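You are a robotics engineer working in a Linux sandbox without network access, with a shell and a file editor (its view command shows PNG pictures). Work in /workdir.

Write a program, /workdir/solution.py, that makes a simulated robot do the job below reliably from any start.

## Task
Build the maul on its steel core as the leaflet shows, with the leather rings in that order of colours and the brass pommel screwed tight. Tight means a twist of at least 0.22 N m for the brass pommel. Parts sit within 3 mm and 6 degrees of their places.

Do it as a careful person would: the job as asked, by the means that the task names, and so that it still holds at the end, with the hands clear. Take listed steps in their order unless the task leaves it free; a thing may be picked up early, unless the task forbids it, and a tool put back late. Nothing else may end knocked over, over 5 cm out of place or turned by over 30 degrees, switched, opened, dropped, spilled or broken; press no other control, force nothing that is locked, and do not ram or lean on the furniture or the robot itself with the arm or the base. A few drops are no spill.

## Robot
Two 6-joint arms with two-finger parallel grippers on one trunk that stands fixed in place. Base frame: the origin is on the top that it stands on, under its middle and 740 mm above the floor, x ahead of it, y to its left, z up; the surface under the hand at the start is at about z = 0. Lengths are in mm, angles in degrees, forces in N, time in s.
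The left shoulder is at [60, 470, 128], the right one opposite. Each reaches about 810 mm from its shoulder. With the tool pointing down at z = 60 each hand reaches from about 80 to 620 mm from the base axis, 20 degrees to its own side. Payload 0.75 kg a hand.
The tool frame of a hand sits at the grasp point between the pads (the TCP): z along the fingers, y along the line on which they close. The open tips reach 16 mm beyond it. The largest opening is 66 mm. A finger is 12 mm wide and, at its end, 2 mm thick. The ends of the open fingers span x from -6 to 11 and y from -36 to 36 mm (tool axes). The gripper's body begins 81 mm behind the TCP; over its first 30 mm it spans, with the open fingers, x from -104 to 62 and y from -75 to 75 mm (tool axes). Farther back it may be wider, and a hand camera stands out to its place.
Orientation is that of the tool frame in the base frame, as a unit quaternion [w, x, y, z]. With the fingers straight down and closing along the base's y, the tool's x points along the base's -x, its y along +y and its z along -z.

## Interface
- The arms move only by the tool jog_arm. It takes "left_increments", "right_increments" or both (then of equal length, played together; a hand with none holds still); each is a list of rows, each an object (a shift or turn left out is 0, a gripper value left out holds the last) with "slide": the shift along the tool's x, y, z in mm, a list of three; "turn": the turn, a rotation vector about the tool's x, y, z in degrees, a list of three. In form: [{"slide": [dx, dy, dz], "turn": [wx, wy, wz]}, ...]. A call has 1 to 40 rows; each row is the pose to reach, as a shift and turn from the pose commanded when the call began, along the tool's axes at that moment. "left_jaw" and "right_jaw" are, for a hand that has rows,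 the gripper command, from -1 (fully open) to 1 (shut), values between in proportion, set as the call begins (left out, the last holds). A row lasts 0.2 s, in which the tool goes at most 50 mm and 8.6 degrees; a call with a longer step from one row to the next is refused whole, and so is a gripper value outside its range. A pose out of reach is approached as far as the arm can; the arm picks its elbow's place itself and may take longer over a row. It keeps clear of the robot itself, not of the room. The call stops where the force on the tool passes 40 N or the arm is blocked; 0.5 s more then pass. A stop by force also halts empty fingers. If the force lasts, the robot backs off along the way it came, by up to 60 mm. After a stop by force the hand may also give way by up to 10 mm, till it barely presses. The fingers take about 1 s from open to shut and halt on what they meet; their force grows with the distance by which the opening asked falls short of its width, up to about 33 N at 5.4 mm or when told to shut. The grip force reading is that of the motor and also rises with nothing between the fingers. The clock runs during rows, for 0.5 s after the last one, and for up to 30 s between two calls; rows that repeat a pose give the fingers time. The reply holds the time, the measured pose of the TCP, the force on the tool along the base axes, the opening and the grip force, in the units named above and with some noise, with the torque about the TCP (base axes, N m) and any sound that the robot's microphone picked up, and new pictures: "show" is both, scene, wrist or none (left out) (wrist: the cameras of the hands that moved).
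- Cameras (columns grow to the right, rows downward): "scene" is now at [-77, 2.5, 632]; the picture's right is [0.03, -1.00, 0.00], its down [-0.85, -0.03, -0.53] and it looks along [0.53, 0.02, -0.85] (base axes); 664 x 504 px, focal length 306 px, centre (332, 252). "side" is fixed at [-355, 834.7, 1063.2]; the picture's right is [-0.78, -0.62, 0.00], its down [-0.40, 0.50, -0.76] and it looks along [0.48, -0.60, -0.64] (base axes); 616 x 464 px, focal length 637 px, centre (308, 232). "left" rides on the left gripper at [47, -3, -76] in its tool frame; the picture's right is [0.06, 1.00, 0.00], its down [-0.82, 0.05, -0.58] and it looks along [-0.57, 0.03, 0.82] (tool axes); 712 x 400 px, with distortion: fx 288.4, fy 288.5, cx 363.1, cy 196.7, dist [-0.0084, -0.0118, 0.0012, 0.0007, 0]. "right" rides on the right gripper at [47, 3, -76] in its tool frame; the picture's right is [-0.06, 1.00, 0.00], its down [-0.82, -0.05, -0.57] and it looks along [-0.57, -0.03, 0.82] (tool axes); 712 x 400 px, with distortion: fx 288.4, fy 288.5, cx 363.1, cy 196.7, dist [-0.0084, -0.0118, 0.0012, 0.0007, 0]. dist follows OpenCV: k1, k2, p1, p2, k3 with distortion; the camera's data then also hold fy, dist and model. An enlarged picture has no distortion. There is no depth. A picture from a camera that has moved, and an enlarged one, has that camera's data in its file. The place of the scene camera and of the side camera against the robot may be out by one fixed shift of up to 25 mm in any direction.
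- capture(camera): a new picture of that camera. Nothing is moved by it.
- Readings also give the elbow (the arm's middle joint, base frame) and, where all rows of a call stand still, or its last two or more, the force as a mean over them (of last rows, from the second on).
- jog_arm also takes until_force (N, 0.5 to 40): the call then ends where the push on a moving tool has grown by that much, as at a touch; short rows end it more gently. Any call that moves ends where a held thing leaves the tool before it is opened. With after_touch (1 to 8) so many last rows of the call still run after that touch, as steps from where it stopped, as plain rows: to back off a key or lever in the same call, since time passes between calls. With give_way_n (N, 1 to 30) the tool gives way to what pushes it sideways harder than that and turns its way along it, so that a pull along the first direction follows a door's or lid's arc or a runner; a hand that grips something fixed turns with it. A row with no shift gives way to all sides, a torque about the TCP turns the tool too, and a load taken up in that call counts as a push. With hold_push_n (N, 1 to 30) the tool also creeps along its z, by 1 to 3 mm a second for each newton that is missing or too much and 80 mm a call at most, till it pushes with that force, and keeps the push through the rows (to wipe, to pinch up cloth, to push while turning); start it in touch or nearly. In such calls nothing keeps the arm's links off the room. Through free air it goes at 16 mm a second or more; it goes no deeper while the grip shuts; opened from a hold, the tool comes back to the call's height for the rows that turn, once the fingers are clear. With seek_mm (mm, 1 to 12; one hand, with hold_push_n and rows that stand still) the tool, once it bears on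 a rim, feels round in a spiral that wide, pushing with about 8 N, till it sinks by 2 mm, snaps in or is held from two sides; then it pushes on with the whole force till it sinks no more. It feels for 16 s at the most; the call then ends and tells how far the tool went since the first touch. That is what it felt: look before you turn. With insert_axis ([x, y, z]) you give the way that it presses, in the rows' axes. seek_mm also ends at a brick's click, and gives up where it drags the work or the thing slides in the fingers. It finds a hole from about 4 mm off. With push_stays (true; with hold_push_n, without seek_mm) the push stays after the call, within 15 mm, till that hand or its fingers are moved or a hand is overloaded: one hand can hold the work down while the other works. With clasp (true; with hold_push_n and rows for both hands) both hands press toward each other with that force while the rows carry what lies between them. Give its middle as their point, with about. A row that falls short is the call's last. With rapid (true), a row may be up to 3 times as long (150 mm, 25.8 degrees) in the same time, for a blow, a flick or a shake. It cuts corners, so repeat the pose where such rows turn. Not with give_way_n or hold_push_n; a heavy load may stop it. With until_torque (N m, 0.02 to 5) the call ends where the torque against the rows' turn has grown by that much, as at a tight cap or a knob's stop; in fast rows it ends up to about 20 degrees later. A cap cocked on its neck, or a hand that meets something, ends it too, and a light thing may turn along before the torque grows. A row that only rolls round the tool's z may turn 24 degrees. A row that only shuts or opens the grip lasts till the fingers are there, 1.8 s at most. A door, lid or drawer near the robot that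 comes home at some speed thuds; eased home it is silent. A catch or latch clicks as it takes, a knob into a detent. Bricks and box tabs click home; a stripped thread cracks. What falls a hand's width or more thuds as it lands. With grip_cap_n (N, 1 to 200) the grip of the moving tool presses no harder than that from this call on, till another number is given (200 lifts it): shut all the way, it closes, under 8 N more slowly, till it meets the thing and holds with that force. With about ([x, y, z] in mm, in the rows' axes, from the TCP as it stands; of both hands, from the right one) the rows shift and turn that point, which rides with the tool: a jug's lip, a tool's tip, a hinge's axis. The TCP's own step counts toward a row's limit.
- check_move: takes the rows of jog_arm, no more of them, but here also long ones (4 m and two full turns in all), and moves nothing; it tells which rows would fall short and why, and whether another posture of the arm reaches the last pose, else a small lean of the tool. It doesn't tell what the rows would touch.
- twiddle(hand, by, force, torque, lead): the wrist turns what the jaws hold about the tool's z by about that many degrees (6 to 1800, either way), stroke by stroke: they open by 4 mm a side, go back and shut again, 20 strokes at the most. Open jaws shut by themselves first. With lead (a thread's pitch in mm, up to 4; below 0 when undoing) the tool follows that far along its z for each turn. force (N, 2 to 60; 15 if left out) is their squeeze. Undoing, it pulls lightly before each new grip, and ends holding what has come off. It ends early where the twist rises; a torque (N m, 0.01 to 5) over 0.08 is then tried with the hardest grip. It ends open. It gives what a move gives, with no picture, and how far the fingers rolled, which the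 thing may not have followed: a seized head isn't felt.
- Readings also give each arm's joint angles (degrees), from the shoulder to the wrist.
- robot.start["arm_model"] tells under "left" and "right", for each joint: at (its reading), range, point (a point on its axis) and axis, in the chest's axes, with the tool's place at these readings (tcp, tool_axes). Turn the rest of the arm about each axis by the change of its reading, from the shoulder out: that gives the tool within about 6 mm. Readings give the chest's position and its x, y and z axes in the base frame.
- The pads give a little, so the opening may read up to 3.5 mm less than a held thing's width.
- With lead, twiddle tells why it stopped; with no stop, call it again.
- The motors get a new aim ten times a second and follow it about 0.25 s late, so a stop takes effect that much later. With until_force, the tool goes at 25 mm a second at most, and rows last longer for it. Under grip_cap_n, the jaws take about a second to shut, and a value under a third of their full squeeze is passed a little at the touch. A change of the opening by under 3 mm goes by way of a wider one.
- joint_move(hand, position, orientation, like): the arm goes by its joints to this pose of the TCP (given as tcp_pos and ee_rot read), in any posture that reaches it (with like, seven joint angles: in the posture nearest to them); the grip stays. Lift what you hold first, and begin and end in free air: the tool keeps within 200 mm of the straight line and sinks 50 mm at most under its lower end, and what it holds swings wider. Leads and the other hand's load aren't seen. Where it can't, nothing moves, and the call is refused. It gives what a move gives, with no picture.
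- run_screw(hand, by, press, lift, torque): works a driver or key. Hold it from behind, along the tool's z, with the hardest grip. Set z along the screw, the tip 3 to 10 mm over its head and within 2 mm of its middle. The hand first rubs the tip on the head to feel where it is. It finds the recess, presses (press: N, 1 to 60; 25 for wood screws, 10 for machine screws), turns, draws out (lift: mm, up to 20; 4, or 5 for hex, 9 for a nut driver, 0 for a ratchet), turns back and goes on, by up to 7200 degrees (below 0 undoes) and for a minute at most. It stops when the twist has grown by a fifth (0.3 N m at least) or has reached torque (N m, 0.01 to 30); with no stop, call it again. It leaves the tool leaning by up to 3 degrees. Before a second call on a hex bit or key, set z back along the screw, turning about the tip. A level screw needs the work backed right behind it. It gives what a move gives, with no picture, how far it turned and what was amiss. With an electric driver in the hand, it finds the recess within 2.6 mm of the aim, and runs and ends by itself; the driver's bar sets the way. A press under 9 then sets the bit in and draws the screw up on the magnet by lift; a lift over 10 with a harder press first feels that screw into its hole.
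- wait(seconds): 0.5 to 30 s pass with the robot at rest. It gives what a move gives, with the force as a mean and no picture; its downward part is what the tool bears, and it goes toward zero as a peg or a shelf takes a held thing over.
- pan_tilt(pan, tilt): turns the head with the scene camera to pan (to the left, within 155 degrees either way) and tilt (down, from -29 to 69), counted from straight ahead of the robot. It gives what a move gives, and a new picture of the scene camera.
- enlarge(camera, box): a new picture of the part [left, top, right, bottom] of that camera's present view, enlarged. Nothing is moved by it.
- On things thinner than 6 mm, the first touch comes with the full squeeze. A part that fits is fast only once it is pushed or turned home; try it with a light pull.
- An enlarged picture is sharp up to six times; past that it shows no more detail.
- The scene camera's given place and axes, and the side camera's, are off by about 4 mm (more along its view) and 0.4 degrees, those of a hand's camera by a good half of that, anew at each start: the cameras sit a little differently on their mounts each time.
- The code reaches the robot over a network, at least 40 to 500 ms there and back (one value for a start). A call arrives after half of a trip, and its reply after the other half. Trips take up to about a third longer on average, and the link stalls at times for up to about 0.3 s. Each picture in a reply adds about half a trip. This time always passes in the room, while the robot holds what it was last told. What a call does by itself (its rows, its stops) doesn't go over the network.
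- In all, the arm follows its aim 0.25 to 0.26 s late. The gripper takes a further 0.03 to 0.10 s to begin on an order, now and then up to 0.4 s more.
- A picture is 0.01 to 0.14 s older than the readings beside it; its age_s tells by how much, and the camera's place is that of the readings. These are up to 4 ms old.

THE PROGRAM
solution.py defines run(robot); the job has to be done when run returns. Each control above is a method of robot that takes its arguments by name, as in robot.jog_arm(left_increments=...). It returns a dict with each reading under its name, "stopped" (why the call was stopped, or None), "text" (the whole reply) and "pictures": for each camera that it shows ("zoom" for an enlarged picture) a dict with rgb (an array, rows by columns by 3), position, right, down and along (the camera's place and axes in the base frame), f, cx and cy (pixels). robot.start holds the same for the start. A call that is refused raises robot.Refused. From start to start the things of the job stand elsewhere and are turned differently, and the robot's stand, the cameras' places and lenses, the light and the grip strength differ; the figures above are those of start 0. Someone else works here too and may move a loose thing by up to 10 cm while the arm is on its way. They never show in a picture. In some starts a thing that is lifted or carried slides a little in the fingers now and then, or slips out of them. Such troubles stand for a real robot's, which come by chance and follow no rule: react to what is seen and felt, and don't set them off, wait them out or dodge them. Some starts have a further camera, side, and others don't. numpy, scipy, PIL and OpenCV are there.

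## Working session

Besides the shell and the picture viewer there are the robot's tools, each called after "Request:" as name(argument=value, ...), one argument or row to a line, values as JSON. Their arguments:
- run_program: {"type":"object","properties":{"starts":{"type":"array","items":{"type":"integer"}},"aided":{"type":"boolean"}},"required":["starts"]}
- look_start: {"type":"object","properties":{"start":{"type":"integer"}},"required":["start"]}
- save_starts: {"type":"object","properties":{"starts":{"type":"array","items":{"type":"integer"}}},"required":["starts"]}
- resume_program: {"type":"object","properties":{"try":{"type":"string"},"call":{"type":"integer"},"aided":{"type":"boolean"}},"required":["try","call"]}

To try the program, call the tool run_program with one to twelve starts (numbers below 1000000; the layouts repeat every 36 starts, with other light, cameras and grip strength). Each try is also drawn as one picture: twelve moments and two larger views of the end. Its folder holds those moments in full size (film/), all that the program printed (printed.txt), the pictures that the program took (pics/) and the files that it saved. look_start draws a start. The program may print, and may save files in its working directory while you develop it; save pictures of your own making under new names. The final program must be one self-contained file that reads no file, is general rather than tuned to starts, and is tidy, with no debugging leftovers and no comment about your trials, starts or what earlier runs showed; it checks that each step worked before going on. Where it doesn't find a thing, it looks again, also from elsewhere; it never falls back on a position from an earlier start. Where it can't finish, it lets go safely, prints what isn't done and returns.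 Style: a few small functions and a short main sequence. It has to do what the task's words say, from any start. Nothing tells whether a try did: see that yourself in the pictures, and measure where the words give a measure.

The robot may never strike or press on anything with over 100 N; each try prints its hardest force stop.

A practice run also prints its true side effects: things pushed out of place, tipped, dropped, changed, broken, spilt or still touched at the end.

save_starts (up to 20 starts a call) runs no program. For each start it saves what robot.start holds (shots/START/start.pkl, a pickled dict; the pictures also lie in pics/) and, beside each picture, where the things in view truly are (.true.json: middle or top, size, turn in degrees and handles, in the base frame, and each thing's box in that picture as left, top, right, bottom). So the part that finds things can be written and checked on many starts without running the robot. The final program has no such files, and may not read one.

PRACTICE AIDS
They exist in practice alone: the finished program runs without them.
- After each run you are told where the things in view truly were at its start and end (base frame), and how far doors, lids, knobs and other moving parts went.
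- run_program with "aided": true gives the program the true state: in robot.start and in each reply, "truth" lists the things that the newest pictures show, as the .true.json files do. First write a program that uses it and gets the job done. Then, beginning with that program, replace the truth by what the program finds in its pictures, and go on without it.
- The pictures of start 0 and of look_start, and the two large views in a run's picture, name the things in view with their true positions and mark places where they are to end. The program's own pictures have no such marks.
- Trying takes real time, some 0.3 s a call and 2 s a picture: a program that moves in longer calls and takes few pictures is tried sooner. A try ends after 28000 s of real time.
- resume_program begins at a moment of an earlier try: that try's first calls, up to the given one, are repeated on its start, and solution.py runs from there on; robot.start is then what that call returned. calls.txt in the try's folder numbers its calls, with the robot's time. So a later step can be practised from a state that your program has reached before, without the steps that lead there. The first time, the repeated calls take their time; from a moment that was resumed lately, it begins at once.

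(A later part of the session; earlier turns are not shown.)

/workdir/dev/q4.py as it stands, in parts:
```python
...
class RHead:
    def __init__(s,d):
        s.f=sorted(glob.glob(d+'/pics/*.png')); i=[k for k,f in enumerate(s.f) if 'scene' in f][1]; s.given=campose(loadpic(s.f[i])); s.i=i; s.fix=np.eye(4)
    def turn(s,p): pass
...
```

Request:
run_program(
  starts=[236,237,238,239,240,241,242,243,244,245,246,247],
)

```text
start 236: the program ran to its end; ended at 1112 s after 574 calls; force stops 0; side effects: none; picture: runs/053_start236/film.png
truly, at the start (base frame, mm): maul head middle [274.0, 131.0, 47.0], turned -95.0 degrees; brass guard middle [156.0, -14.0, 7.0], turned 142.0 degrees; leather grip ring middle [288.0, -241.0, 21.0], turned -62.0 degrees; leather grip ring middle [242.0, 383.0, 9.0], turned -32.0 degrees; leather grip ring middle [392.0, 102.0, 21.0], turned -77.0 degrees; leather grip ring middle [373.0, 32.0, 21.0], turned 177.0 degrees; leather grip ring middle [445.0, 190.0, 9.0], turned -79.0 degrees; leather grip ring middle [445.0, 126.0, 9.0], turned 89.0 degrees; ferrule middle [393.0, -65.0, 17.0], turned -90.0 degrees; brass pommel middle [206.0, 144.0, 23.0], turned 165.0 degrees; maul core middle [310.0, 55.0, 122.0], turned -90.0 degrees; maul kit board middle [310.0, 55.0, 12.0], turned -90.0 degrees; leaflet middle [586.0, 347.0, 133.0], turned -89.0 degrees; polishing cloth middle [331.0, -449.0, 15.0], its own corners [[406.0, -444.0, 1.0], [331.0, -400.0, 8.0], [192.0, -394.0, 1.0], [358.0, -523.0, 1.0]], 32% lying open
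truly, at the end (base frame, mm): maul head middle [310.0, 55.0, 59.0], turned 3.0 degrees; brass guard middle [310.0, 55.0, 101.0], turned -169.0 degrees; leather grip ring middle [310.0, 55.0, 116.0], turned 94.0 degrees; leather grip ring middle [310.0, 55.0, 133.0], turned 153.0 degrees; leather grip ring middle [310.0, 55.0, 150.0], turned -67.0 degrees; leather grip ring middle [310.0, 55.0, 167.0], turned 105.0 degrees; leather grip ring middle [310.0, 55.0, 184.0], turned -109.0 degrees; leather grip ring middle [310.0, 55.0, 201.0], turned 62.0 degrees; ferrule middle [310.0, 55.0, 215.0], turned -59.0 degrees; brass pommel middle [310.0, 55.0, 231.0], turned 71.0 degrees; polishing cloth middle [304.0, 533.0, 15.0], its own corners [[346.0, 479.0, 1.0], [384.0, 604.0, 1.0], [378.0, 605.0, 1.0], [205.0, 561.0, 1.0]], 36% lying open; polishing cloth middle [331.0, -449.0, 15.0], its own corners [[406.0, -444.0, 1.0], [331.0, -400.0, 8.0], [192.0, -394.0, 1.0], [358.0, -523.0, 1.0]], 32% lying open; maul core middle [310.0, 55.0, 122.0], turned -92.0 degrees; leaflet middle [586.0, 347.0, 133.0], turned -89.0 degrees; maul kit board middle [310.0, 55.0, 12.0], turned -90.0 degrees
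The maul is built.

start 237: the program ran to its end; ended at 1183 s after 589 calls; force stops 0; side effects: none; picture: runs/053_start237/film.png
truly, at the start (base frame, mm): maul head middle [379.0, 318.0, 26.0], turned 4.0 degrees; brass guard middle [433.0, -136.0, 14.0], turned 34.0 degrees; leather grip ring middle [234.0, -78.0, 21.0], turned 6.0 degrees; leather grip ring middle [171.0, -129.0, 9.0], turned 43.0 degrees; leather grip ring middle [444.0, -3.0, 16.0], turned -99.0 degrees; leather grip ring middle [191.0, 210.0, 16.0], turned -112.0 degrees; leather grip ring middle [192.0, -231.0, 16.0], turned -33.0 degrees; leather grip ring middle [254.0, 146.0, 21.0], turned 139.0 degrees; ferrule middle [262.0, -155.0, 17.0], turned 136.0 degrees; brass pommel middle [366.0, -319.0, 23.0], turned 46.0 degrees; maul core middle [310.0, -45.0, 122.0], turned -90.0 degrees; maul kit board middle [310.0, -45.0, 12.0], turned -90.0 degrees; polishing cloth middle [331.0, -549.0, 15.0], its own corners [[406.0, -544.0, 1.0], [331.0, -500.0, 8.0], [192.0, -494.0, 1.0], [358.0, -623.0, 1.0]], 32% lying open; leaflet middle [578.0, 301.0, 133.0], turned -90.0 degrees; polishing cloth middle [305.0, 433.0, 15.0], its own corners [[346.0, 379.0, 1.0], [384.0, 504.0, 1.0], [378.0, 505.0, 1.0], [205.0, 461.0, 1.0]], 36% lying open
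truly, at the end (base frame, mm): maul head middle [310.0, -45.0, 59.0], turned -56.0 degrees; brass guard middle [310.0, -45.0, 101.0], turned 59.0 degrees; leather grip ring middle [310.0, -45.0, 201.0], turned -13.0 degrees; leather grip ring middle [310.0, -45.0, 133.0], turned 97.0 degrees; leather grip ring middle [310.0, -44.0, 150.0], turned -139.0 degrees; leather grip ring middle [310.0, -45.0, 167.0], turned 10.0 degrees; leather grip ring middle [310.0, -45.0, 184.0], turned -152.0 degrees; leather grip ring middle [310.0, -45.0, 116.0], turned 131.0 degrees; ferrule middle [310.0, -45.0, 215.0], turned 31.0 degrees; brass pommel middle [310.0, -45.0, 231.0], turned -130.0 degrees; polishing cloth middle [305.0, 433.0, 15.0], its own corners [[346.0, 379.0, 1.0], [384.0, 504.0, 1.0], [378.0, 505.0, 1.0], [205.0, 461.0, 1.0]], 36% lying open; polishing cloth middle [331.0, -549.0, 15.0], its own corners [[406.0, -544.0, 1.0], [331.0, -500.0, 8.0], [192.0, -494.0, 1.0], [358.0, -623.0, 1.0]], 32% lying open; maul core middle [310.0, -45.0, 122.0], turned -92.0 degrees; leaflet middle [578.0, 301.0, 133.0], turned -90.0 degrees; maul kit board middle [310.0, -45.0, 12.0], turned -90.0 degrees
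The maul is built.

start 238: the program ran to its end; ended at 1149 s after 558 calls; force stops 0; side effects: none; picture: runs/053_start238/film.png
truly, at the start (base frame, mm): maul head middle [451.0, 359.0, 26.0], turned -180.0 degrees; brass guard middle [230.0, -194.0, 13.0], turned 53.0 degrees; leather grip ring middle [452.0, 27.0, 21.0], turned 133.0 degrees; leather grip ring middle [493.0, 126.0, 9.0], turned -159.0 degrees; leather grip ring middle [288.0, -323.0, 9.0], turned -146.0 degrees; leather grip ring middle [240.0, 266.0, 16.0], turned -90.0 degrees; leather grip ring middle [482.0, -106.0, 15.0], turned -31.0 degrees; leather grip ring middle [231.0, 140.0, 9.0], turned 12.0 degrees; ferrule middle [404.0, 208.0, 17.0], turned 118.0 degrees; brass pommel middle [492.0, -203.0, 11.0], turned 121.0 degrees; maul core middle [360.0, 5.0, 122.0], turned -90.0 degrees; maul kit board middle [360.0, 5.0, 12.0], turned -90.0 degrees; leaflet middle [641.0, 311.0, 133.0], turned -89.0 degrees; polishing cloth middle [381.0, -499.0, 15.0], its own corners [[456.0, -494.0, 1.0], [381.0, -450.0, 8.0], [242.0, -444.0, 1.0], [408.0, -573.0, 1.0]], 32% lying open; polishing cloth middle [354.0, 483.0, 15.0], its own corners [[396.0, 429.0, 1.0], [434.0, 554.0, 1.0], [428.0, 555.0, 1.0], [255.0, 512.0, 1.0]], 36% lying open
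truly, at the end (base frame, mm): maul head middle [359.0, 5.0, 59.0], turned -162.0 degrees; brass guard middle [359.0, 5.0, 101.0], turned -111.0 degrees; leather grip ring middle [359.0, 5.0, 201.0], turned 152.0 degrees; leather grip ring middle [359.0, 5.0, 133.0], turned 154.0 degrees; leather grip ring middle [359.0, 5.0, 150.0], turned 20.0 degrees; leather grip ring middle [360.0, 5.0, 167.0], turned 41.0 degrees; leather grip ring middle [360.0, 5.0, 184.0], turned -9.0 degrees; leather grip ring middle [360.0, 5.0, 116.0], turned 132.0 degrees; ferrule middle [359.0, 5.0, 215.0], turned -42.0 degrees; brass pommel middle [360.0, 5.0, 231.0], turned 137.0 degrees; polishing cloth middle [354.0, 483.0, 15.0], its own corners [[396.0, 429.0, 1.0], [434.0, 554.0, 1.0], [428.0, 555.0, 1.0], [255.0, 512.0, 1.0]], 36% lying open; polishing cloth middle [381.0, -499.0, 15.0], its own corners [[456.0, -494.0, 1.0], [381.0, -450.0, 8.0], [242.0, -444.0, 1.0], [408.0, -573.0, 1.0]], 32% lying open; maul core middle [360.0, 5.0, 122.0], turned -92.0 degrees; leaflet middle [641.0, 311.0, 133.0], turned -89.0 degrees; maul kit board middle [360.0, 5.0, 12.0], turned -90.0 degrees
The maul is built.

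start 239: the program ran to its end; ended at 1068 s after 547 calls; force stops 0; side effects: none; picture: runs/053_start239/film.png
truly, at the start (base frame, mm): maul head middle [253.0, 385.0, 40.0], turned -42.0 degrees; brass guard middle [465.0, 111.0, 19.0], turned 67.0 degrees; leather grip ring middle [494.0, 263.0, 9.0], turned 144.0 degrees; leather grip ring middle [301.0, 81.0, 21.0], turned 179.0 degrees; leather grip ring middle [357.0, 0.0, 21.0], turned 178.0 degrees; leather grip ring middle [260.0, 312.0, 21.0], turned -175.0 degrees; leather grip ring middle [264.0, -118.0, 21.0], turned -166.0 degrees; leather grip ring middle [241.0, 0.0, 16.0], turned 22.0 degrees; ferrule middle [406.0, 390.0, 5.0], turned 79.0 degrees; brass pommel middle [350.0, 149.0, 23.0], turned 100.0 degrees; polishing cloth middle [381.0, -449.0, 15.0], its own corners [[455.0, -444.0, 1.0], [381.0, -400.0, 8.0], [242.0, -394.0, 1.0], [408.0, -523.0, 1.0]], 32% lying open; maul core middle [360.0, 55.0, 122.0], turned -90.0 degrees; polishing cloth middle [355.0, 533.0, 15.0], its own corners [[396.0, 479.0, 1.0], [434.0, 604.0, 1.0], [428.0, 605.0, 1.0], [256.0, 561.0, 1.0]], 36% lying open; maul kit board middle [360.0, 55.0, 12.0], turned -90.0 degrees; leaflet middle [640.0, 363.0, 133.0], turned -91.0 degrees
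truly, at the end (base frame, mm): maul head middle [360.0, 54.0, 59.0], turned 123.0 degrees; brass guard middle [360.0, 54.0, 101.0], turned 71.0 degrees; leather grip ring middle [360.0, 55.0, 201.0], turned 112.0 degrees; leather grip ring middle [360.0, 55.0, 133.0], turned 154.0 degrees; leather grip ring middle [360.0, 55.0, 150.0], turned 168.0 degrees; leather grip ring middle [360.0, 55.0, 167.0], turned 13.0 degrees; leather grip ring middle [360.0, 55.0, 184.0], turned -154.0 degrees; leather grip ring middle [360.0, 54.0, 116.0], turned 123.0 degrees; ferrule middle [360.0, 55.0, 215.0], turned -164.0 degrees; brass pommel middle [360.0, 55.0, 231.0], turned 45.0 degrees; polishing cloth middle [355.0, 533.0, 15.0], its own corners [[396.0, 479.0, 1.0], [434.0, 604.0, 1.0], [428.0, 605.0, 1.0], [256.0, 561.0, 1.0]], 36% lying open; polishing cloth middle [381.0, -449.0, 15.0], its own corners [[455.0, -444.0, 1.0], [381.0, -400.0, 8.0], [242.0, -394.0, 1.0], [408.0, -523.0, 1.0]], 32% lying open; maul core middle [360.0, 55.0, 122.0], turned -90.0 degrees; leaflet middle [640.0, 363.0, 133.0], turned -91.0 degrees; maul kit board middle [360.0, 55.0, 12.0], turned -90.0 degrees
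The maul is built.

start 240: the program ran to its end; ended at 1170 s after 635 calls; force stops 0; side effects: none; picture: runs/053_start240/film.png
truly, at the start (base frame, mm): maul head middle [325.0, 126.0, 47.0], turned 6.0 degrees; brass guard middle [179.0, 66.0, 13.0], turned -38.0 degrees; leather grip ring middle [213.0, -173.0, 21.0], turned -146.0 degrees; leather grip ring middle [444.0, 61.0, 16.0], turned -85.0 degrees; leather grip ring middle [273.0, -270.0, 16.0], turned 0.0 degrees; leather grip ring middle [205.0, 256.0, 21.0], turned 12.0 degrees; leather grip ring middle [312.0, -135.0, 21.0], turned 79.0 degrees; leather grip ring middle [299.0, 195.0, 21.0], turned 115.0 degrees; ferrule middle [196.0, -69.0, 15.0], turned -104.0 degrees; brass pommel middle [398.0, -123.0, 23.0], turned -155.0 degrees; maul core middle [310.0, 55.0, 122.0], turned -90.0 degrees; maul kit board middle [310.0, 55.0, 12.0], turned -90.0 degrees; polishing cloth middle [331.0, -449.0, 15.0], its own corners [[406.0, -444.0, 1.0], [331.0, -400.0, 8.0], [192.0, -394.0, 1.0], [358.0, -523.0, 1.0]], 32% lying open
truly, at the end (base frame, mm): maul head middle [310.0, 55.0, 59.0], turned 116.0 degrees; brass guard middle [310.0, 55.0, 101.0], turned 118.0 degrees; leather grip ring middle [310.0, 55.0, 201.0], turned -134.0 degrees; leather grip ring middle [310.0, 55.0, 133.0], turned 153.0 degrees; leather grip ring middle [310.0, 55.0, 150.0], turned 148.0 degrees; leather grip ring middle [310.0, 55.0, 167.0], turned -141.0 degrees; leather grip ring middle [310.0, 55.0, 184.0], turned -117.0 degrees; leather grip ring middle [310.0, 55.0, 116.0], turned -106.0 degrees; ferrule middle [310.0, 55.0, 215.0], turned 146.0 degrees; brass pommel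 middle [310.0, 55.0, 231.0], turned 144.0 degrees; polishing cloth middle [304.0, 533.0, 15.0], its own corners [[346.0, 479.0, 1.0], [384.0, 604.0, 1.0], [378.0, 605.0, 1.0], [205.0, 561.0, 1.0]], 36% lying open; polishing cloth middle [331.0, -449.0, 15.0], its own corners [[406.0, -444.0, 1.0], [331.0, -400.0, 8.0], [192.0, -394.0, 1.0], [358.0, -523.0, 1.0]], 32% lying open; maul core middle [310.0, 55.0, 122.0], turned -92.0 degrees; leaflet middle [588.0, 379.0, 133.0], turned -88.0 degrees; maul kit board middle [310.0, 55.0, 12.0], turned -90.0 degrees
Setback: the leather ring is not where it was.
Setback: the brass pommel slipped out of the fingers.
Setback: the core stands aslant.
The maul is built.

start 241: the program ran to its end; ended at 1077 s after 590 calls; force stops 0; side effects: none; picture: runs/053_start241/film.png
truly, at the start (base frame, mm): maul head middle [413.0, 225.0, 47.0], turned -13.0 degrees; brass guard middle [343.0, -236.0, 19.0], turned 55.0 degrees; leather grip ring middle [242.0, -164.0, 21.0], turned -52.0 degrees; leather grip ring middle [219.0, 132.0, 21.0], turned 61.0 degrees; leather grip ring middle [441.0, -86.0, 9.0], turned -139.0 degrees; leather grip ring middle [451.0, 146.0, 9.0], turned -8.0 degrees; leather grip ring middle [335.0, -99.0, 21.0], turned -164.0 degrees; leather grip ring middle [246.0, 284.0, 9.0], turned 146.0 degrees; ferrule middle [374.0, 99.0, 17.0], turned -155.0 degrees; brass pommel middle [429.0, -179.0, 19.0], turned 115.0 degrees; maul core middle [310.0, -45.0, 122.0], turned -90.0 degrees; maul kit board middle [310.0, -45.0, 12.0], turned -90.0 degrees; leaflet middle [586.0, 256.0, 133.0], turned -91.0 degrees; polishing cloth middle [305.0, 433.0, 15.0], its own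 corners [[346.0, 379.0, 1.0], [384.0, 504.0, 1.0], [378.0, 505.0, 1.0], [206.0, 461.0, 1.0]], 36% lying open
truly, at the end (base frame, mm): maul head middle [310.0, -44.0, 59.0], turned -166.0 degrees; brass guard middle [311.0, -44.0, 101.0], turned -75.0 degrees; leather grip ring middle [310.0, -44.0, 116.0], turned -137.0 degrees; leather grip ring middle [311.0, -45.0, 133.0], turned 43.0 degrees; leather grip ring middle [310.0, -45.0, 150.0], turned -73.0 degrees; leather grip ring middle [310.0, -44.0, 167.0], turned -69.0 degrees; leather grip ring middle [310.0, -44.0, 184.0], turned 130.0 degrees; leather grip ring middle [310.0, -44.0, 201.0], turned -7.0 degrees; ferrule middle [310.0, -44.0, 215.0], turned 159.0 degrees; brass pommel middle [311.0, -44.0, 231.0], turned 126.0 degrees; polishing cloth middle [305.0, 433.0, 15.0], its own corners [[346.0, 379.0, 1.0], [384.0, 504.0, 1.0], [378.0, 505.0, 1.0], [206.0, 461.0, 1.0]], 36% lying open; polishing cloth middle [331.0, -549.0, 15.0], its own corners [[405.0, -544.0, 1.0], [331.0, -500.0, 8.0], [192.0, -494.0, 1.0], [358.0, -623.0, 1.0]], 32% lying open; maul core middle [311.0, -44.0, 122.0], turned -91.0 degrees; leaflet middle [586.0, 256.0, 133.0], turned -91.0 degrees; maul kit board middle [310.0, -44.0, 12.0], turned -90.0 degrees
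The maul is built.

start 242: the program ran to its end; ended at 1222 s after 556 calls; force stops 0; side effects: none; picture: runs/053_start242/film.png
truly, at the start (base frame, mm): maul head middle [369.0, 74.0, 47.0], turned 178.0 degrees; brass guard middle [304.0, 20.0, 19.0], turned -99.0 degrees; leather grip ring middle [288.0, -231.0, 21.0], turned 160.0 degrees; leather grip ring middle [166.0, 217.0, 9.0], turned -2.0 degrees; leather grip ring middle [222.0, 90.0, 21.0], turned 121.0 degrees; leather grip ring middle [451.0, -80.0, 9.0], turned 161.0 degrees; leather grip ring middle [191.0, 29.0, 16.0], turned -121.0 degrees; leather grip ring middle [387.0, 250.0, 21.0], turned -129.0 degrees; ferrule middle [384.0, 15.0, 17.0], turned -171.0 degrees; brass pommel middle [284.0, -374.0, 11.0], turned 147.0 degrees; maul core middle [310.0, -45.0, 122.0], turned -90.0 degrees; maul kit board middle [310.0, -45.0, 12.0], turned -90.0 degrees; leaflet middle [565.0, 210.0, 133.0], turned -94.0 degrees; polishing cloth middle [305.0, 433.0, 15.0], its own corners [[346.0, 379.0, 1.0], [384.0, 504.0, 1.0], [378.0, 505.0, 1.0], [205.0, 461.0, 1.0]], 36% lying open
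truly, at the end (base frame, mm): maul head middle [310.0, -45.0, 59.0], turned 139.0 degrees; brass guard middle [310.0, -44.0, 101.0], turned -76.0 degrees; leather grip ring middle [311.0, -45.0, 116.0], turned 25.0 degrees; leather grip ring middle [310.0, -45.0, 133.0], turned -163.0 degrees; leather grip ring middle [310.0, -45.0, 150.0], turned 109.0 degrees; leather grip ring middle [311.0, -45.0, 167.0], turned 167.0 degrees; leather grip ring middle [311.0, -45.0, 184.0], turned -40.0 degrees; leather grip ring middle [311.0, -45.0, 201.0], turned 39.0 degrees; ferrule middle [311.0, -45.0, 215.0], turned -173.0 degrees; brass pommel middle [310.0, -45.0, 231.0], turned -72.0 degrees; polishing cloth middle [305.0, 433.0, 15.0], its own corners [[346.0, 379.0, 1.0], [384.0, 504.0, 1.0], [378.0, 505.0, 1.0], [205.0, 461.0, 1.0]], 36% lying open; polishing cloth middle [331.0, -549.0, 15.0], its own corners [[406.0, -544.0, 1.0], [331.0, -500.0, 8.0], [192.0, -494.0, 1.0], [358.0, -623.0, 1.0]], 32% lying open; maul core middle [310.0, -45.0, 122.0], turned -91.0 degrees; leaflet middle [565.0, 210.0, 133.0], turned -94.0 degrees; maul kit board middle [310.0, -45.0, 12.0], turned -90.0 degrees
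The maul is built.

start 243: the program ran to its end; ended at 1289 s after 584 calls; force stops 0; side effects: none; picture: runs/053_start243/film.png
truly, at the start (base frame, mm): maul head middle [133.0, 185.0, 26.0], turned 86.0 degrees; brass guard middle [300.0, -146.0, 19.0], turned 67.0 degrees; leather grip ring middle [286.0, 13.0, 21.0], turned 172.0 degrees; leather grip ring middle [175.0, -92.0, 9.0], turned 129.0 degrees; leather grip ring middle [445.0, -104.0, 9.0], turned 153.0 degrees; leather grip ring middle [325.0, 127.0, 21.0], turned 37.0 degrees; leather grip ring middle [452.0, -32.0, 9.0], turned -133.0 degrees; leather grip ring middle [415.0, 225.0, 21.0], turned -55.0 degrees; ferrule middle [271.0, 177.0, 17.0], turned -177.0 degrees; brass pommel middle [251.0, -281.0, 23.0], turned -146.0 degrees; maul core middle [310.0, -45.0, 122.0], turned -90.0 degrees; maul kit board middle [310.0, -45.0, 12.0], turned -90.0 degrees; leaflet middle [561.0, 274.0, 133.0], turned -93.0 degrees; polishing cloth middle [305.0, 433.0, 15.0], its own corners [[346.0, 379.0, 1.0], [384.0, 504.0, 1.0], [378.0, 505.0, 1.0], [206.0, 461.0, 1.0]], 36% lying open
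truly, at the end (base frame, mm): maul head middle [310.0, -44.0, 59.0], turned -160.0 degrees; brass guard middle [310.0, -45.0, 101.0], turned -44.0 degrees; leather grip ring middle [311.0, -44.0, 116.0], turned -165.0 degrees; leather grip ring middle [311.0, -45.0, 133.0], turned 166.0 degrees; leather grip ring middle [311.0, -45.0, 150.0], turned 179.0 degrees; leather grip ring middle [311.0, -44.0, 167.0], turned -89.0 degrees; leather grip ring middle [311.0, -44.0, 184.0], turned -113.0 degrees; leather grip ring middle [310.0, -44.0, 201.0], turned 163.0 degrees; ferrule middle [310.0, -44.0, 215.0], turned -34.0 degrees; brass pommel middle [310.0, -45.0, 231.0], turned 30.0 degrees; polishing cloth middle [305.0, 433.0, 15.0], its own corners [[346.0, 379.0, 1.0], [384.0, 504.0, 1.0], [378.0, 505.0, 1.0], [206.0, 461.0, 1.0]], 36% lying open; polishing cloth middle [331.0, -549.0, 15.0], its own corners [[405.0, -544.0, 1.0], [331.0, -500.0, 8.0], [192.0, -494.0, 1.0], [358.0, -623.0, 1.0]], 32% lying open; leaflet middle [561.0, 274.0, 133.0], turned -93.0 degrees; maul core middle [310.0, -45.0, 122.0], turned -92.0 degrees; maul kit board middle [310.0, -45.0, 12.0], turned -90.0 degrees
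Setback: the leather ring is not where it was.
The maul is built.

start 244: the program ran to its end; ended at 1220 s after 600 calls; force stops 0; side effects: none; picture: runs/053_start244/film.png
truly, at the start (base frame, mm): maul head middle [438.0, 209.0, 47.0], turned 149.0 degrees; brass guard middle [214.0, 62.0, 7.0], turned 134.0 degrees; leather grip ring middle [218.0, -154.0, 9.0], turned 58.0 degrees; leather grip ring middle [233.0, 248.0, 9.0], turned 164.0 degrees; leather grip ring middle [487.0, 44.0, 9.0], turned 9.0 degrees; leather grip ring middle [323.0, -53.0, 21.0], turned 12.0 degrees; leather grip ring middle [491.0, -146.0, 9.0], turned -114.0 degrees; leather grip ring middle [315.0, 331.0, 9.0], turned 48.0 degrees; ferrule middle [474.0, 111.0, 15.0], turned 116.0 degrees; brass pommel middle [231.0, -231.0, 11.0], turned 10.0 degrees; maul core middle [360.0, 5.0, 122.0], turned -90.0 degrees; maul kit board middle [360.0, 5.0, 12.0], turned -90.0 degrees; leaflet middle [612.0, 318.0, 133.0], turned -88.0 degrees; polishing cloth middle [355.0, 483.0, 15.0], its own corners [[396.0, 429.0, 1.0], [434.0, 554.0, 1.0], [428.0, 555.0, 1.0], [256.0, 511.0, 1.0]], 36% lying open
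truly, at the end (base frame, mm): maul head middle [359.0, 5.0, 59.0], turned -101.0 degrees; brass guard middle [359.0, 5.0, 101.0], turned 139.0 degrees; leather grip ring middle [359.0, 5.0, 201.0], turned 67.0 degrees; leather grip ring middle [359.0, 4.0, 133.0], turned -87.0 degrees; leather grip ring middle [359.0, 5.0, 150.0], turned -37.0 degrees; leather grip ring middle [359.0, 5.0, 167.0], turned -12.0 degrees; leather grip ring middle [359.0, 5.0, 184.0], turned -68.0 degrees; leather grip ring middle [359.0, 5.0, 116.0], turned -129.0 degrees; ferrule middle [359.0, 5.0, 215.0], turned 89.0 degrees; brass pommel middle [359.0, 5.0, 231.0], turned -161.0 degrees; polishing cloth middle [355.0, 483.0, 15.0], its own corners [[396.0, 429.0, 1.0], [434.0, 554.0, 1.0], [428.0, 555.0, 1.0], [256.0, 511.0, 1.0]], 36% lying open; polishing cloth middle [381.0, -499.0, 15.0], its own corners [[455.0, -494.0, 1.0], [381.0, -450.0, 8.0], [242.0, -444.0, 1.0], [408.0, -573.0, 1.0]], 32% lying open; leaflet middle [612.0, 318.0, 133.0], turned -88.0 degrees; maul core middle [359.0, 5.0, 122.0], turned -91.0 degrees; maul kit board middle [359.0, 5.0, 12.0], turned -90.0 degrees
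Setback: the head is not where it was.
The maul is built.

start 245: the program ran to its end; ended at 1193 s after 580 calls; force stops 0; side effects: none; picture: runs/053_start245/film.png
truly, at the start (base frame, mm): maul head middle [366.0, 239.0, 47.0], turned -18.0 degrees; brass guard middle [355.0, 47.0, 19.0], turned -127.0 degrees; leather grip ring middle [375.0, 127.0, 21.0], turned 68.0 degrees; leather grip ring middle [238.0, -161.0, 15.0], turned -69.0 degrees; leather grip ring middle [481.0, -222.0, 16.0], turned -40.0 degrees; leather grip ring middle [271.0, -44.0, 21.0], turned -132.0 degrees; leather grip ring middle [279.0, -103.0, 21.0], turned 109.0 degrees; leather grip ring middle [322.0, 114.0, 21.0], turned -2.0 degrees; ferrule middle [475.0, 29.0, 14.0], turned -99.0 degrees; brass pommel middle [457.0, -139.0, 23.0], turned -30.0 degrees; maul core middle [360.0, -45.0, 122.0], turned -90.0 degrees; maul kit board middle [360.0, -45.0, 12.0], turned -90.0 degrees; leaflet middle [637.0, 308.0, 133.0], turned -89.0 degrees; polishing cloth middle [355.0, 433.0, 15.0], its own corners [[396.0, 379.0, 1.0], [434.0, 504.0, 1.0], [428.0, 505.0, 1.0], [256.0, 461.0, 1.0]], 36% lying open
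truly, at the end (base frame, mm): maul head middle [359.0, -45.0, 59.0], turned -176.0 degrees; brass guard middle [360.0, -45.0, 101.0], turned -159.0 degrees; leather grip ring middle [360.0, -45.0, 116.0], turned 152.0 degrees; leather grip ring middle [360.0, -45.0, 133.0], turned 148.0 degrees; leather grip ring middle [360.0, -45.0, 150.0], turned 21.0 degrees; leather grip ring middle [360.0, -45.0, 167.0], turned -139.0 degrees; leather grip ring middle [360.0, -45.0, 184.0], turned 90.0 degrees; leather grip ring middle [360.0, -45.0, 201.0], turned 12.0 degrees; ferrule middle [360.0, -45.0, 215.0], turned -150.0 degrees; brass pommel middle [360.0, -45.0, 231.0], turned -46.0 degrees; polishing cloth middle [355.0, 433.0, 15.0], its own corners [[396.0, 379.0, 1.0], [434.0, 504.0, 1.0], [428.0, 505.0, 1.0], [256.0, 461.0, 1.0]], 36% lying open; polishing cloth middle [381.0, -549.0, 15.0], its own corners [[455.0, -544.0, 1.0], [381.0, -500.0, 8.0], [242.0, -494.0, 1.0], [408.0, -623.0, 1.0]], 32% lying open; maul core middle [360.0, -45.0, 122.0], turned -92.0 degrees; leaflet middle [637.0, 308.0, 133.0], turned -89.0 degrees; maul kit board middle [360.0, -45.0, 12.0], turned -90.0 degrees
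The maul is built.

start 246: the program ran to its end; ended at 1276 s after 588 calls; force stops 0; side effects: none; picture: runs/053_start246/film.png
truly, at the start (base frame, mm): maul head middle [405.0, 229.0, 47.0], turned -91.0 degrees; brass guard middle [208.0, -67.0, 19.0], turned -44.0 degrees; leather grip ring middle [281.0, 132.0, 21.0], turned 18.0 degrees; leather grip ring middle [382.0, 31.0, 21.0], turned 23.0 degrees; leather grip ring middle [308.0, 30.0, 21.0], turned -169.0 degrees; leather grip ring middle [202.0, 173.0, 21.0], turned 45.0 degrees; leather grip ring middle [206.0, -147.0, 21.0], turned -172.0 degrees; leather grip ring middle [306.0, -111.0, 21.0], turned 124.0 degrees; ferrule middle [237.0, 10.0, 17.0], turned -30.0 degrees; brass pommel middle [386.0, -107.0, 23.0], turned 159.0 degrees; maul core middle [310.0, -45.0, 122.0], turned -90.0 degrees; maul kit board middle [310.0, -45.0, 12.0], turned -90.0 degrees; leaflet middle [571.0, 308.0, 133.0], turned -92.0 degrees; polishing cloth middle [305.0, 433.0, 15.0], its own corners [[346.0, 379.0, 1.0], [384.0, 504.0, 1.0], [378.0, 505.0, 1.0], [206.0, 461.0, 1.0]], 36% lying open
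truly, at the end (base frame, mm): maul head middle [309.0, -45.0, 59.0], turned 122.0 degrees; brass guard middle [309.0, -46.0, 101.0], turned -50.0 degrees; leather grip ring middle [309.0, -46.0, 116.0], turned 6.0 degrees; leather grip ring middle [309.0, -45.0, 133.0], turned 29.0 degrees; leather grip ring middle [309.0, -46.0, 150.0], turned 166.0 degrees; leather grip ring middle [310.0, -46.0, 167.0], turned 20.0 degrees; leather grip ring middle [310.0, -46.0, 184.0], turned -170.0 degrees; leather grip ring middle [310.0, -46.0, 201.0], turned 91.0 degrees; ferrule middle [310.0, -46.0, 215.0], turned -15.0 degrees; brass pommel middle [309.0, -46.0, 231.0], turned 101.0 degrees; polishing cloth middle [305.0, 433.0, 15.0], its own corners [[346.0, 379.0, 1.0], [384.0, 504.0, 1.0], [378.0, 505.0, 1.0], [206.0, 461.0, 1.0]], 36% lying open; polishing cloth middle [331.0, -549.0, 15.0], its own corners [[405.0, -544.0, 1.0], [331.0, -500.0, 8.0], [192.0, -494.0, 1.0], [358.0, -623.0, 1.0]], 32% lying open; maul core middle [309.0, -46.0, 122.0], turned -92.0 degrees; leaflet middle [571.0, 308.0, 133.0], turned -92.0 degrees; maul kit board middle [309.0, -46.0, 12.0], turned -90.0 degrees
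The maul is built.

start 247: the program ran to its end; ended at 1433 s after 685 calls; force stops 0; side effects: none; picture: runs/053_start247/film.png
truly, at the start (base frame, mm): maul head middle [473.0, 70.0, 40.0], turned -50.0 degrees; brass guard middle [357.0, -290.0, 19.0], turned -53.0 degrees; leather grip ring middle [180.0, -191.0, 9.0], turned 78.0 degrees; leather grip ring middle [453.0, -121.0, 9.0], turned -133.0 degrees; leather grip ring middle [295.0, -175.0, 21.0], turned -169.0 degrees; leather grip ring middle [210.0, 278.0, 9.0], turned 67.0 degrees; leather grip ring middle [161.0, 66.0, 9.0], turned -29.0 degrees; leather grip ring middle [395.0, -5.0, 21.0], turned -158.0 degrees; ferrule middle [355.0, 312.0, 5.0], turned 125.0 degrees; brass pommel middle [187.0, -57.0, 17.0], turned -161.0 degrees; maul core middle [310.0, -45.0, 122.0], turned -90.0 degrees; maul kit board middle [310.0, -45.0, 12.0], turned -90.0 degrees; leaflet middle [589.0, 238.0, 133.0], turned -88.0 degrees; polishing cloth middle [305.0, 433.0, 15.0], its own corners [[346.0, 379.0, 1.0], [384.0, 504.0, 1.0], [378.0, 505.0, 1.0], [206.0, 461.0, 1.0]], 36% lying open
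truly, at the end (base frame, mm): maul head middle [309.0, -47.0, 59.0], turned 102.0 degrees; brass guard middle [309.0, -48.0, 101.0], turned 105.0 degrees; leather grip ring middle [309.0, -47.0, 116.0], turned -50.0 degrees; leather grip ring middle [309.0, -47.0, 133.0], turned -125.0 degrees; leather grip ring middle [309.0, -47.0, 150.0], turned 55.0 degrees; leather grip ring middle [309.0, -47.0, 167.0], turned -104.0 degrees; leather grip ring middle [309.0, -47.0, 184.0], turned -68.0 degrees; leather grip ring middle [309.0, -47.0, 201.0], turned -140.0 degrees; ferrule middle [309.0, -47.0, 215.0], turned -125.0 degrees; brass pommel middle [309.0, -47.0, 231.0], turned 23.0 degrees; polishing cloth middle [305.0, 433.0, 15.0], its own corners [[346.0, 379.0, 1.0], [384.0, 504.0, 1.0], [378.0, 505.0, 1.0], [206.0, 461.0, 1.0]], 36% lying open; polishing cloth middle [331.0, -549.0, 15.0], its own corners [[405.0, -544.0, 1.0], [331.0, -500.0, 8.0], [192.0, -494.0, 1.0], [358.0, -623.0, 1.0]], 32% lying open; maul core middle [309.0, -47.0, 122.0], turned -91.0 degrees; leaflet middle [589.0, 238.0, 133.0], turned -88.0 degrees; maul kit board middle [309.0, -47.0, 12.0], turned -90.0 degrees
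Setback: the brass guard is not where it was.
Setback: the brass pommel lies otherwise than it seemed.
Setback: the brass pommel does not show over the core.
Setback: the brass pommel lies otherwise than it seemed.
The maul is built.
```

```bash
cd /workdir && md5sum solution.py && ls runs/053_start236/pics | tail -6 && python3 - <<'E'
import cv2, glob, numpy as np
for b in ('053','051'):
    tiles=[]
    for d in sorted(glob.glob(f'runs/{b}_start*')):
        p=sorted(glob.glob(d+'/pics/*.png')+glob.glob(d+'/pics/*.jpg'))[-1]
        im=cv2.imread(p); h,w=im.shape[:2]
        s=300/h; im=cv2.resize(im,None,fx=s,fy=s,interpolation=cv2.INTER_AREA); w=im.shape[1]
        im=im[:300,max(0,w//2-75):max(0,w//2-75)+150]
        e=cv2.imread(sorted(glob.glob(d+'/film/*.png'))[-1]); e=cv2.resize(e[:340,100:564],(340,300),interpolation=cv2.INTER_AREA)
        t=np.hstack([cv2.resize(im,(150,300)),e]); cv2.putText(t,d[-3:],(3,20),0,.7,(0,0,0),4); cv2.putText(t,d[-3:],(3,20),0,.7,(0,255,255),2)
        tiles.append(t)
    cv2.imwrite(f'/tmp/end{b}.png',np.vstack([np.hstack(tiles[i:i+3]) for i in range(0,12,3)]))
E
```

```text
ae506aace79c9c9c74feefa63b73ecdf  solution.py
625_zoom.json
625_zoom.png
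626_zoom.json
626_zoom.png
627_zoom.json
627_zoom.png
```

View /tmp/end053.png

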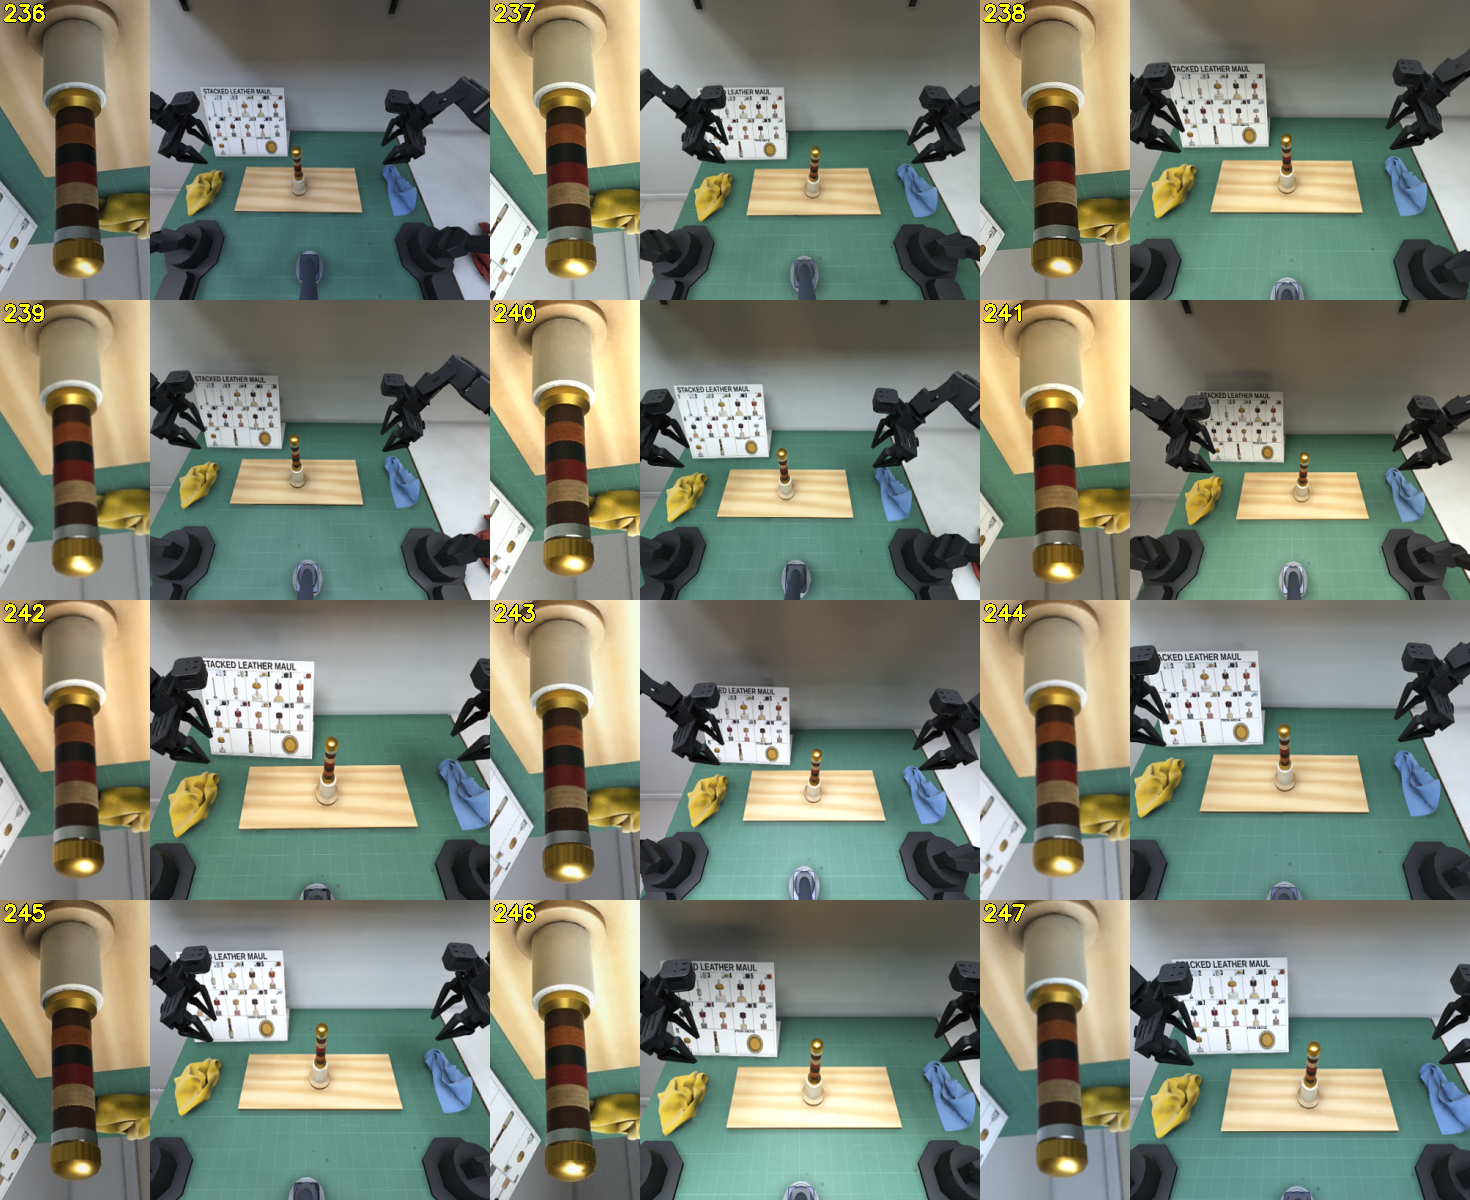

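View /tmp/end051.png

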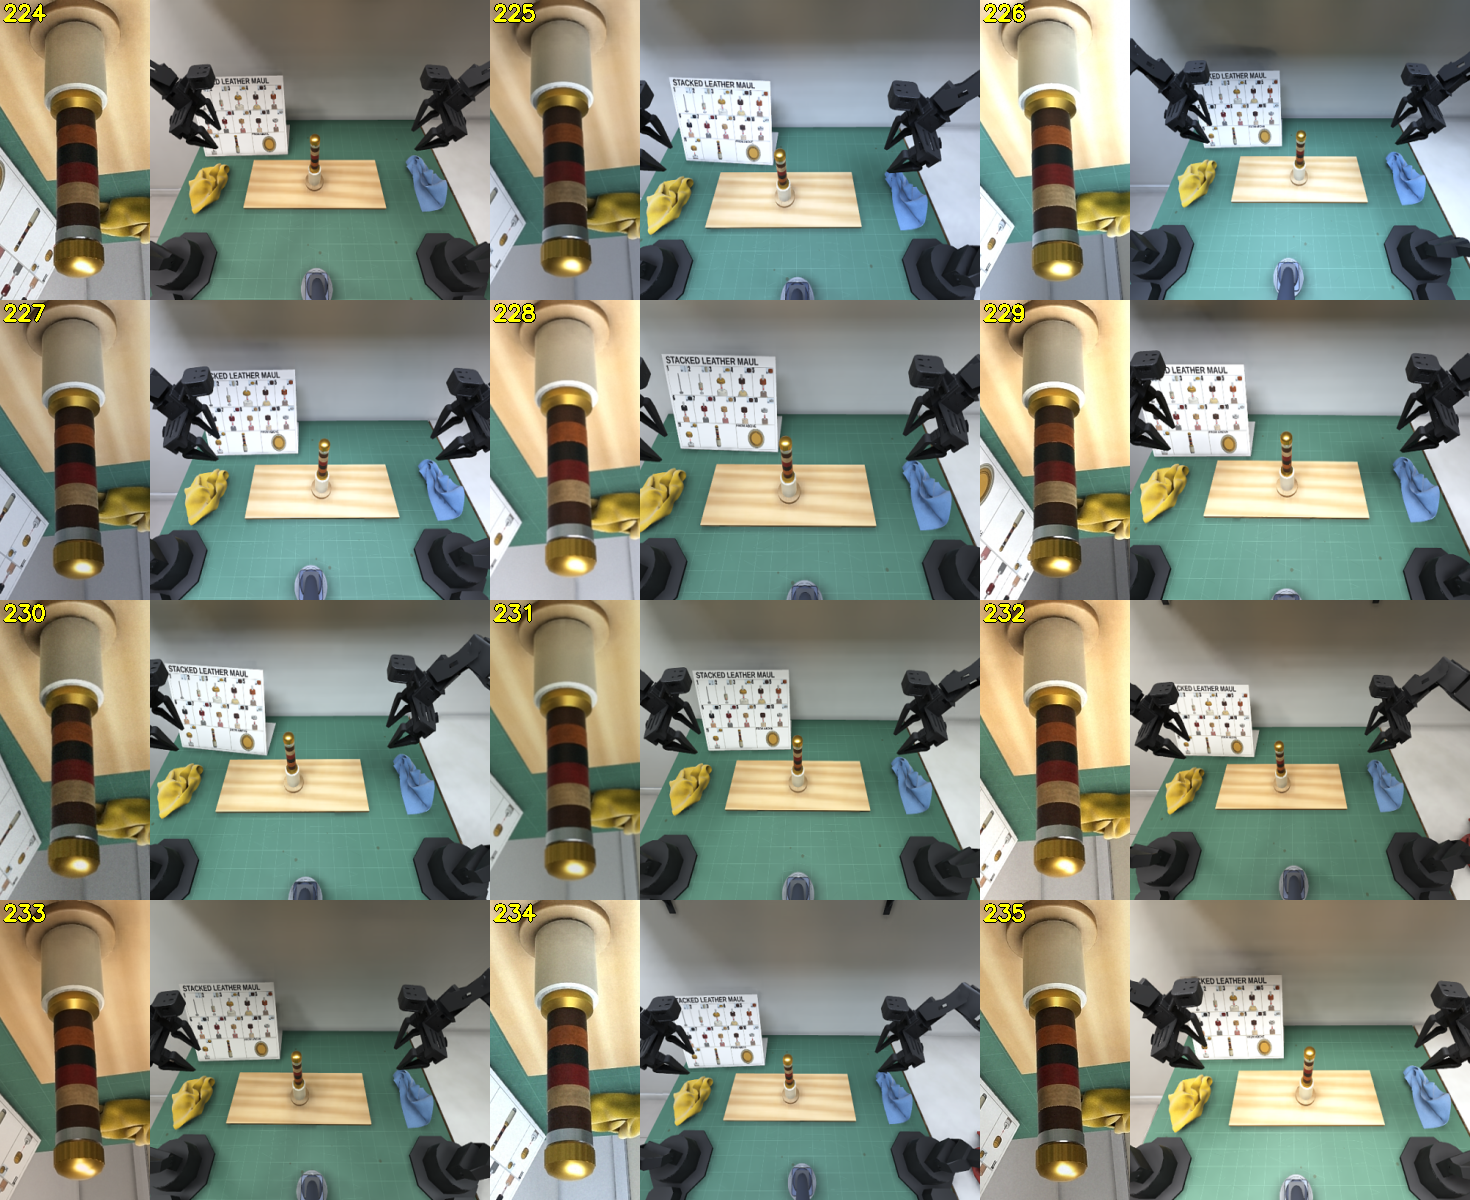

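```bash
cd /workdir && md5sum solution.py runs/05[013]_start*/solution.py | cut -d' ' -f1 | sort | uniq -c; grep -H -v "The maul is built" runs/05[013]_start*/printed.txt | sed 's#runs/##; s#/printed.txt##'; grep -l "The maul is built" runs/05[013]_start*/printed.txt | wc -l; grep -n -E "open\(|truth|pickle|imwrite" solution.py
```

```text
     37 ae506aace79c9c9c74feefa63b73ecdf
050_start218:Setback: the head is not where it was.
050_start219:Setback: the head is not where it was.
050_start221:Setback: the brass guard slipped out of the fingers.
050_start32:Setback: the brass pommel is not where it was.
050_start33:Setback: the ferrule slipped out of the fingers.
050_start34:Setback: the leather ring is not where it was.
051_start230:Setback: the leather ring is not where it was.
051_start232:Setback: the leather ring is not where it was.
051_start234:Setback: the brass guard slipped out of the fingers.
051_start234:Setback: the brass pommel slipped out of the fingers.
051_start235:Setback: the brass guard is not where it was.
051_start235:Setback: the ferrule slipped out of the fingers.
053_start240:Setback: the leather ring is not where it was.
053_start240:Setback: the brass pommel slipped out of the fingers.
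053_start240:Setback: the core stands aslant.
053_start243:Setback: the leather ring is not where it was.
053_start244:Setback: the head is not where it was.
053_start247:Setback: the brass guard is not where it was.
053_start247:Setback: the brass pommel lies otherwise than it seemed.
053_start247:Setback: the brass pommel does not show over the core.
053_start247:Setback: the brass pommel lies otherwise than it seemed.
36
```

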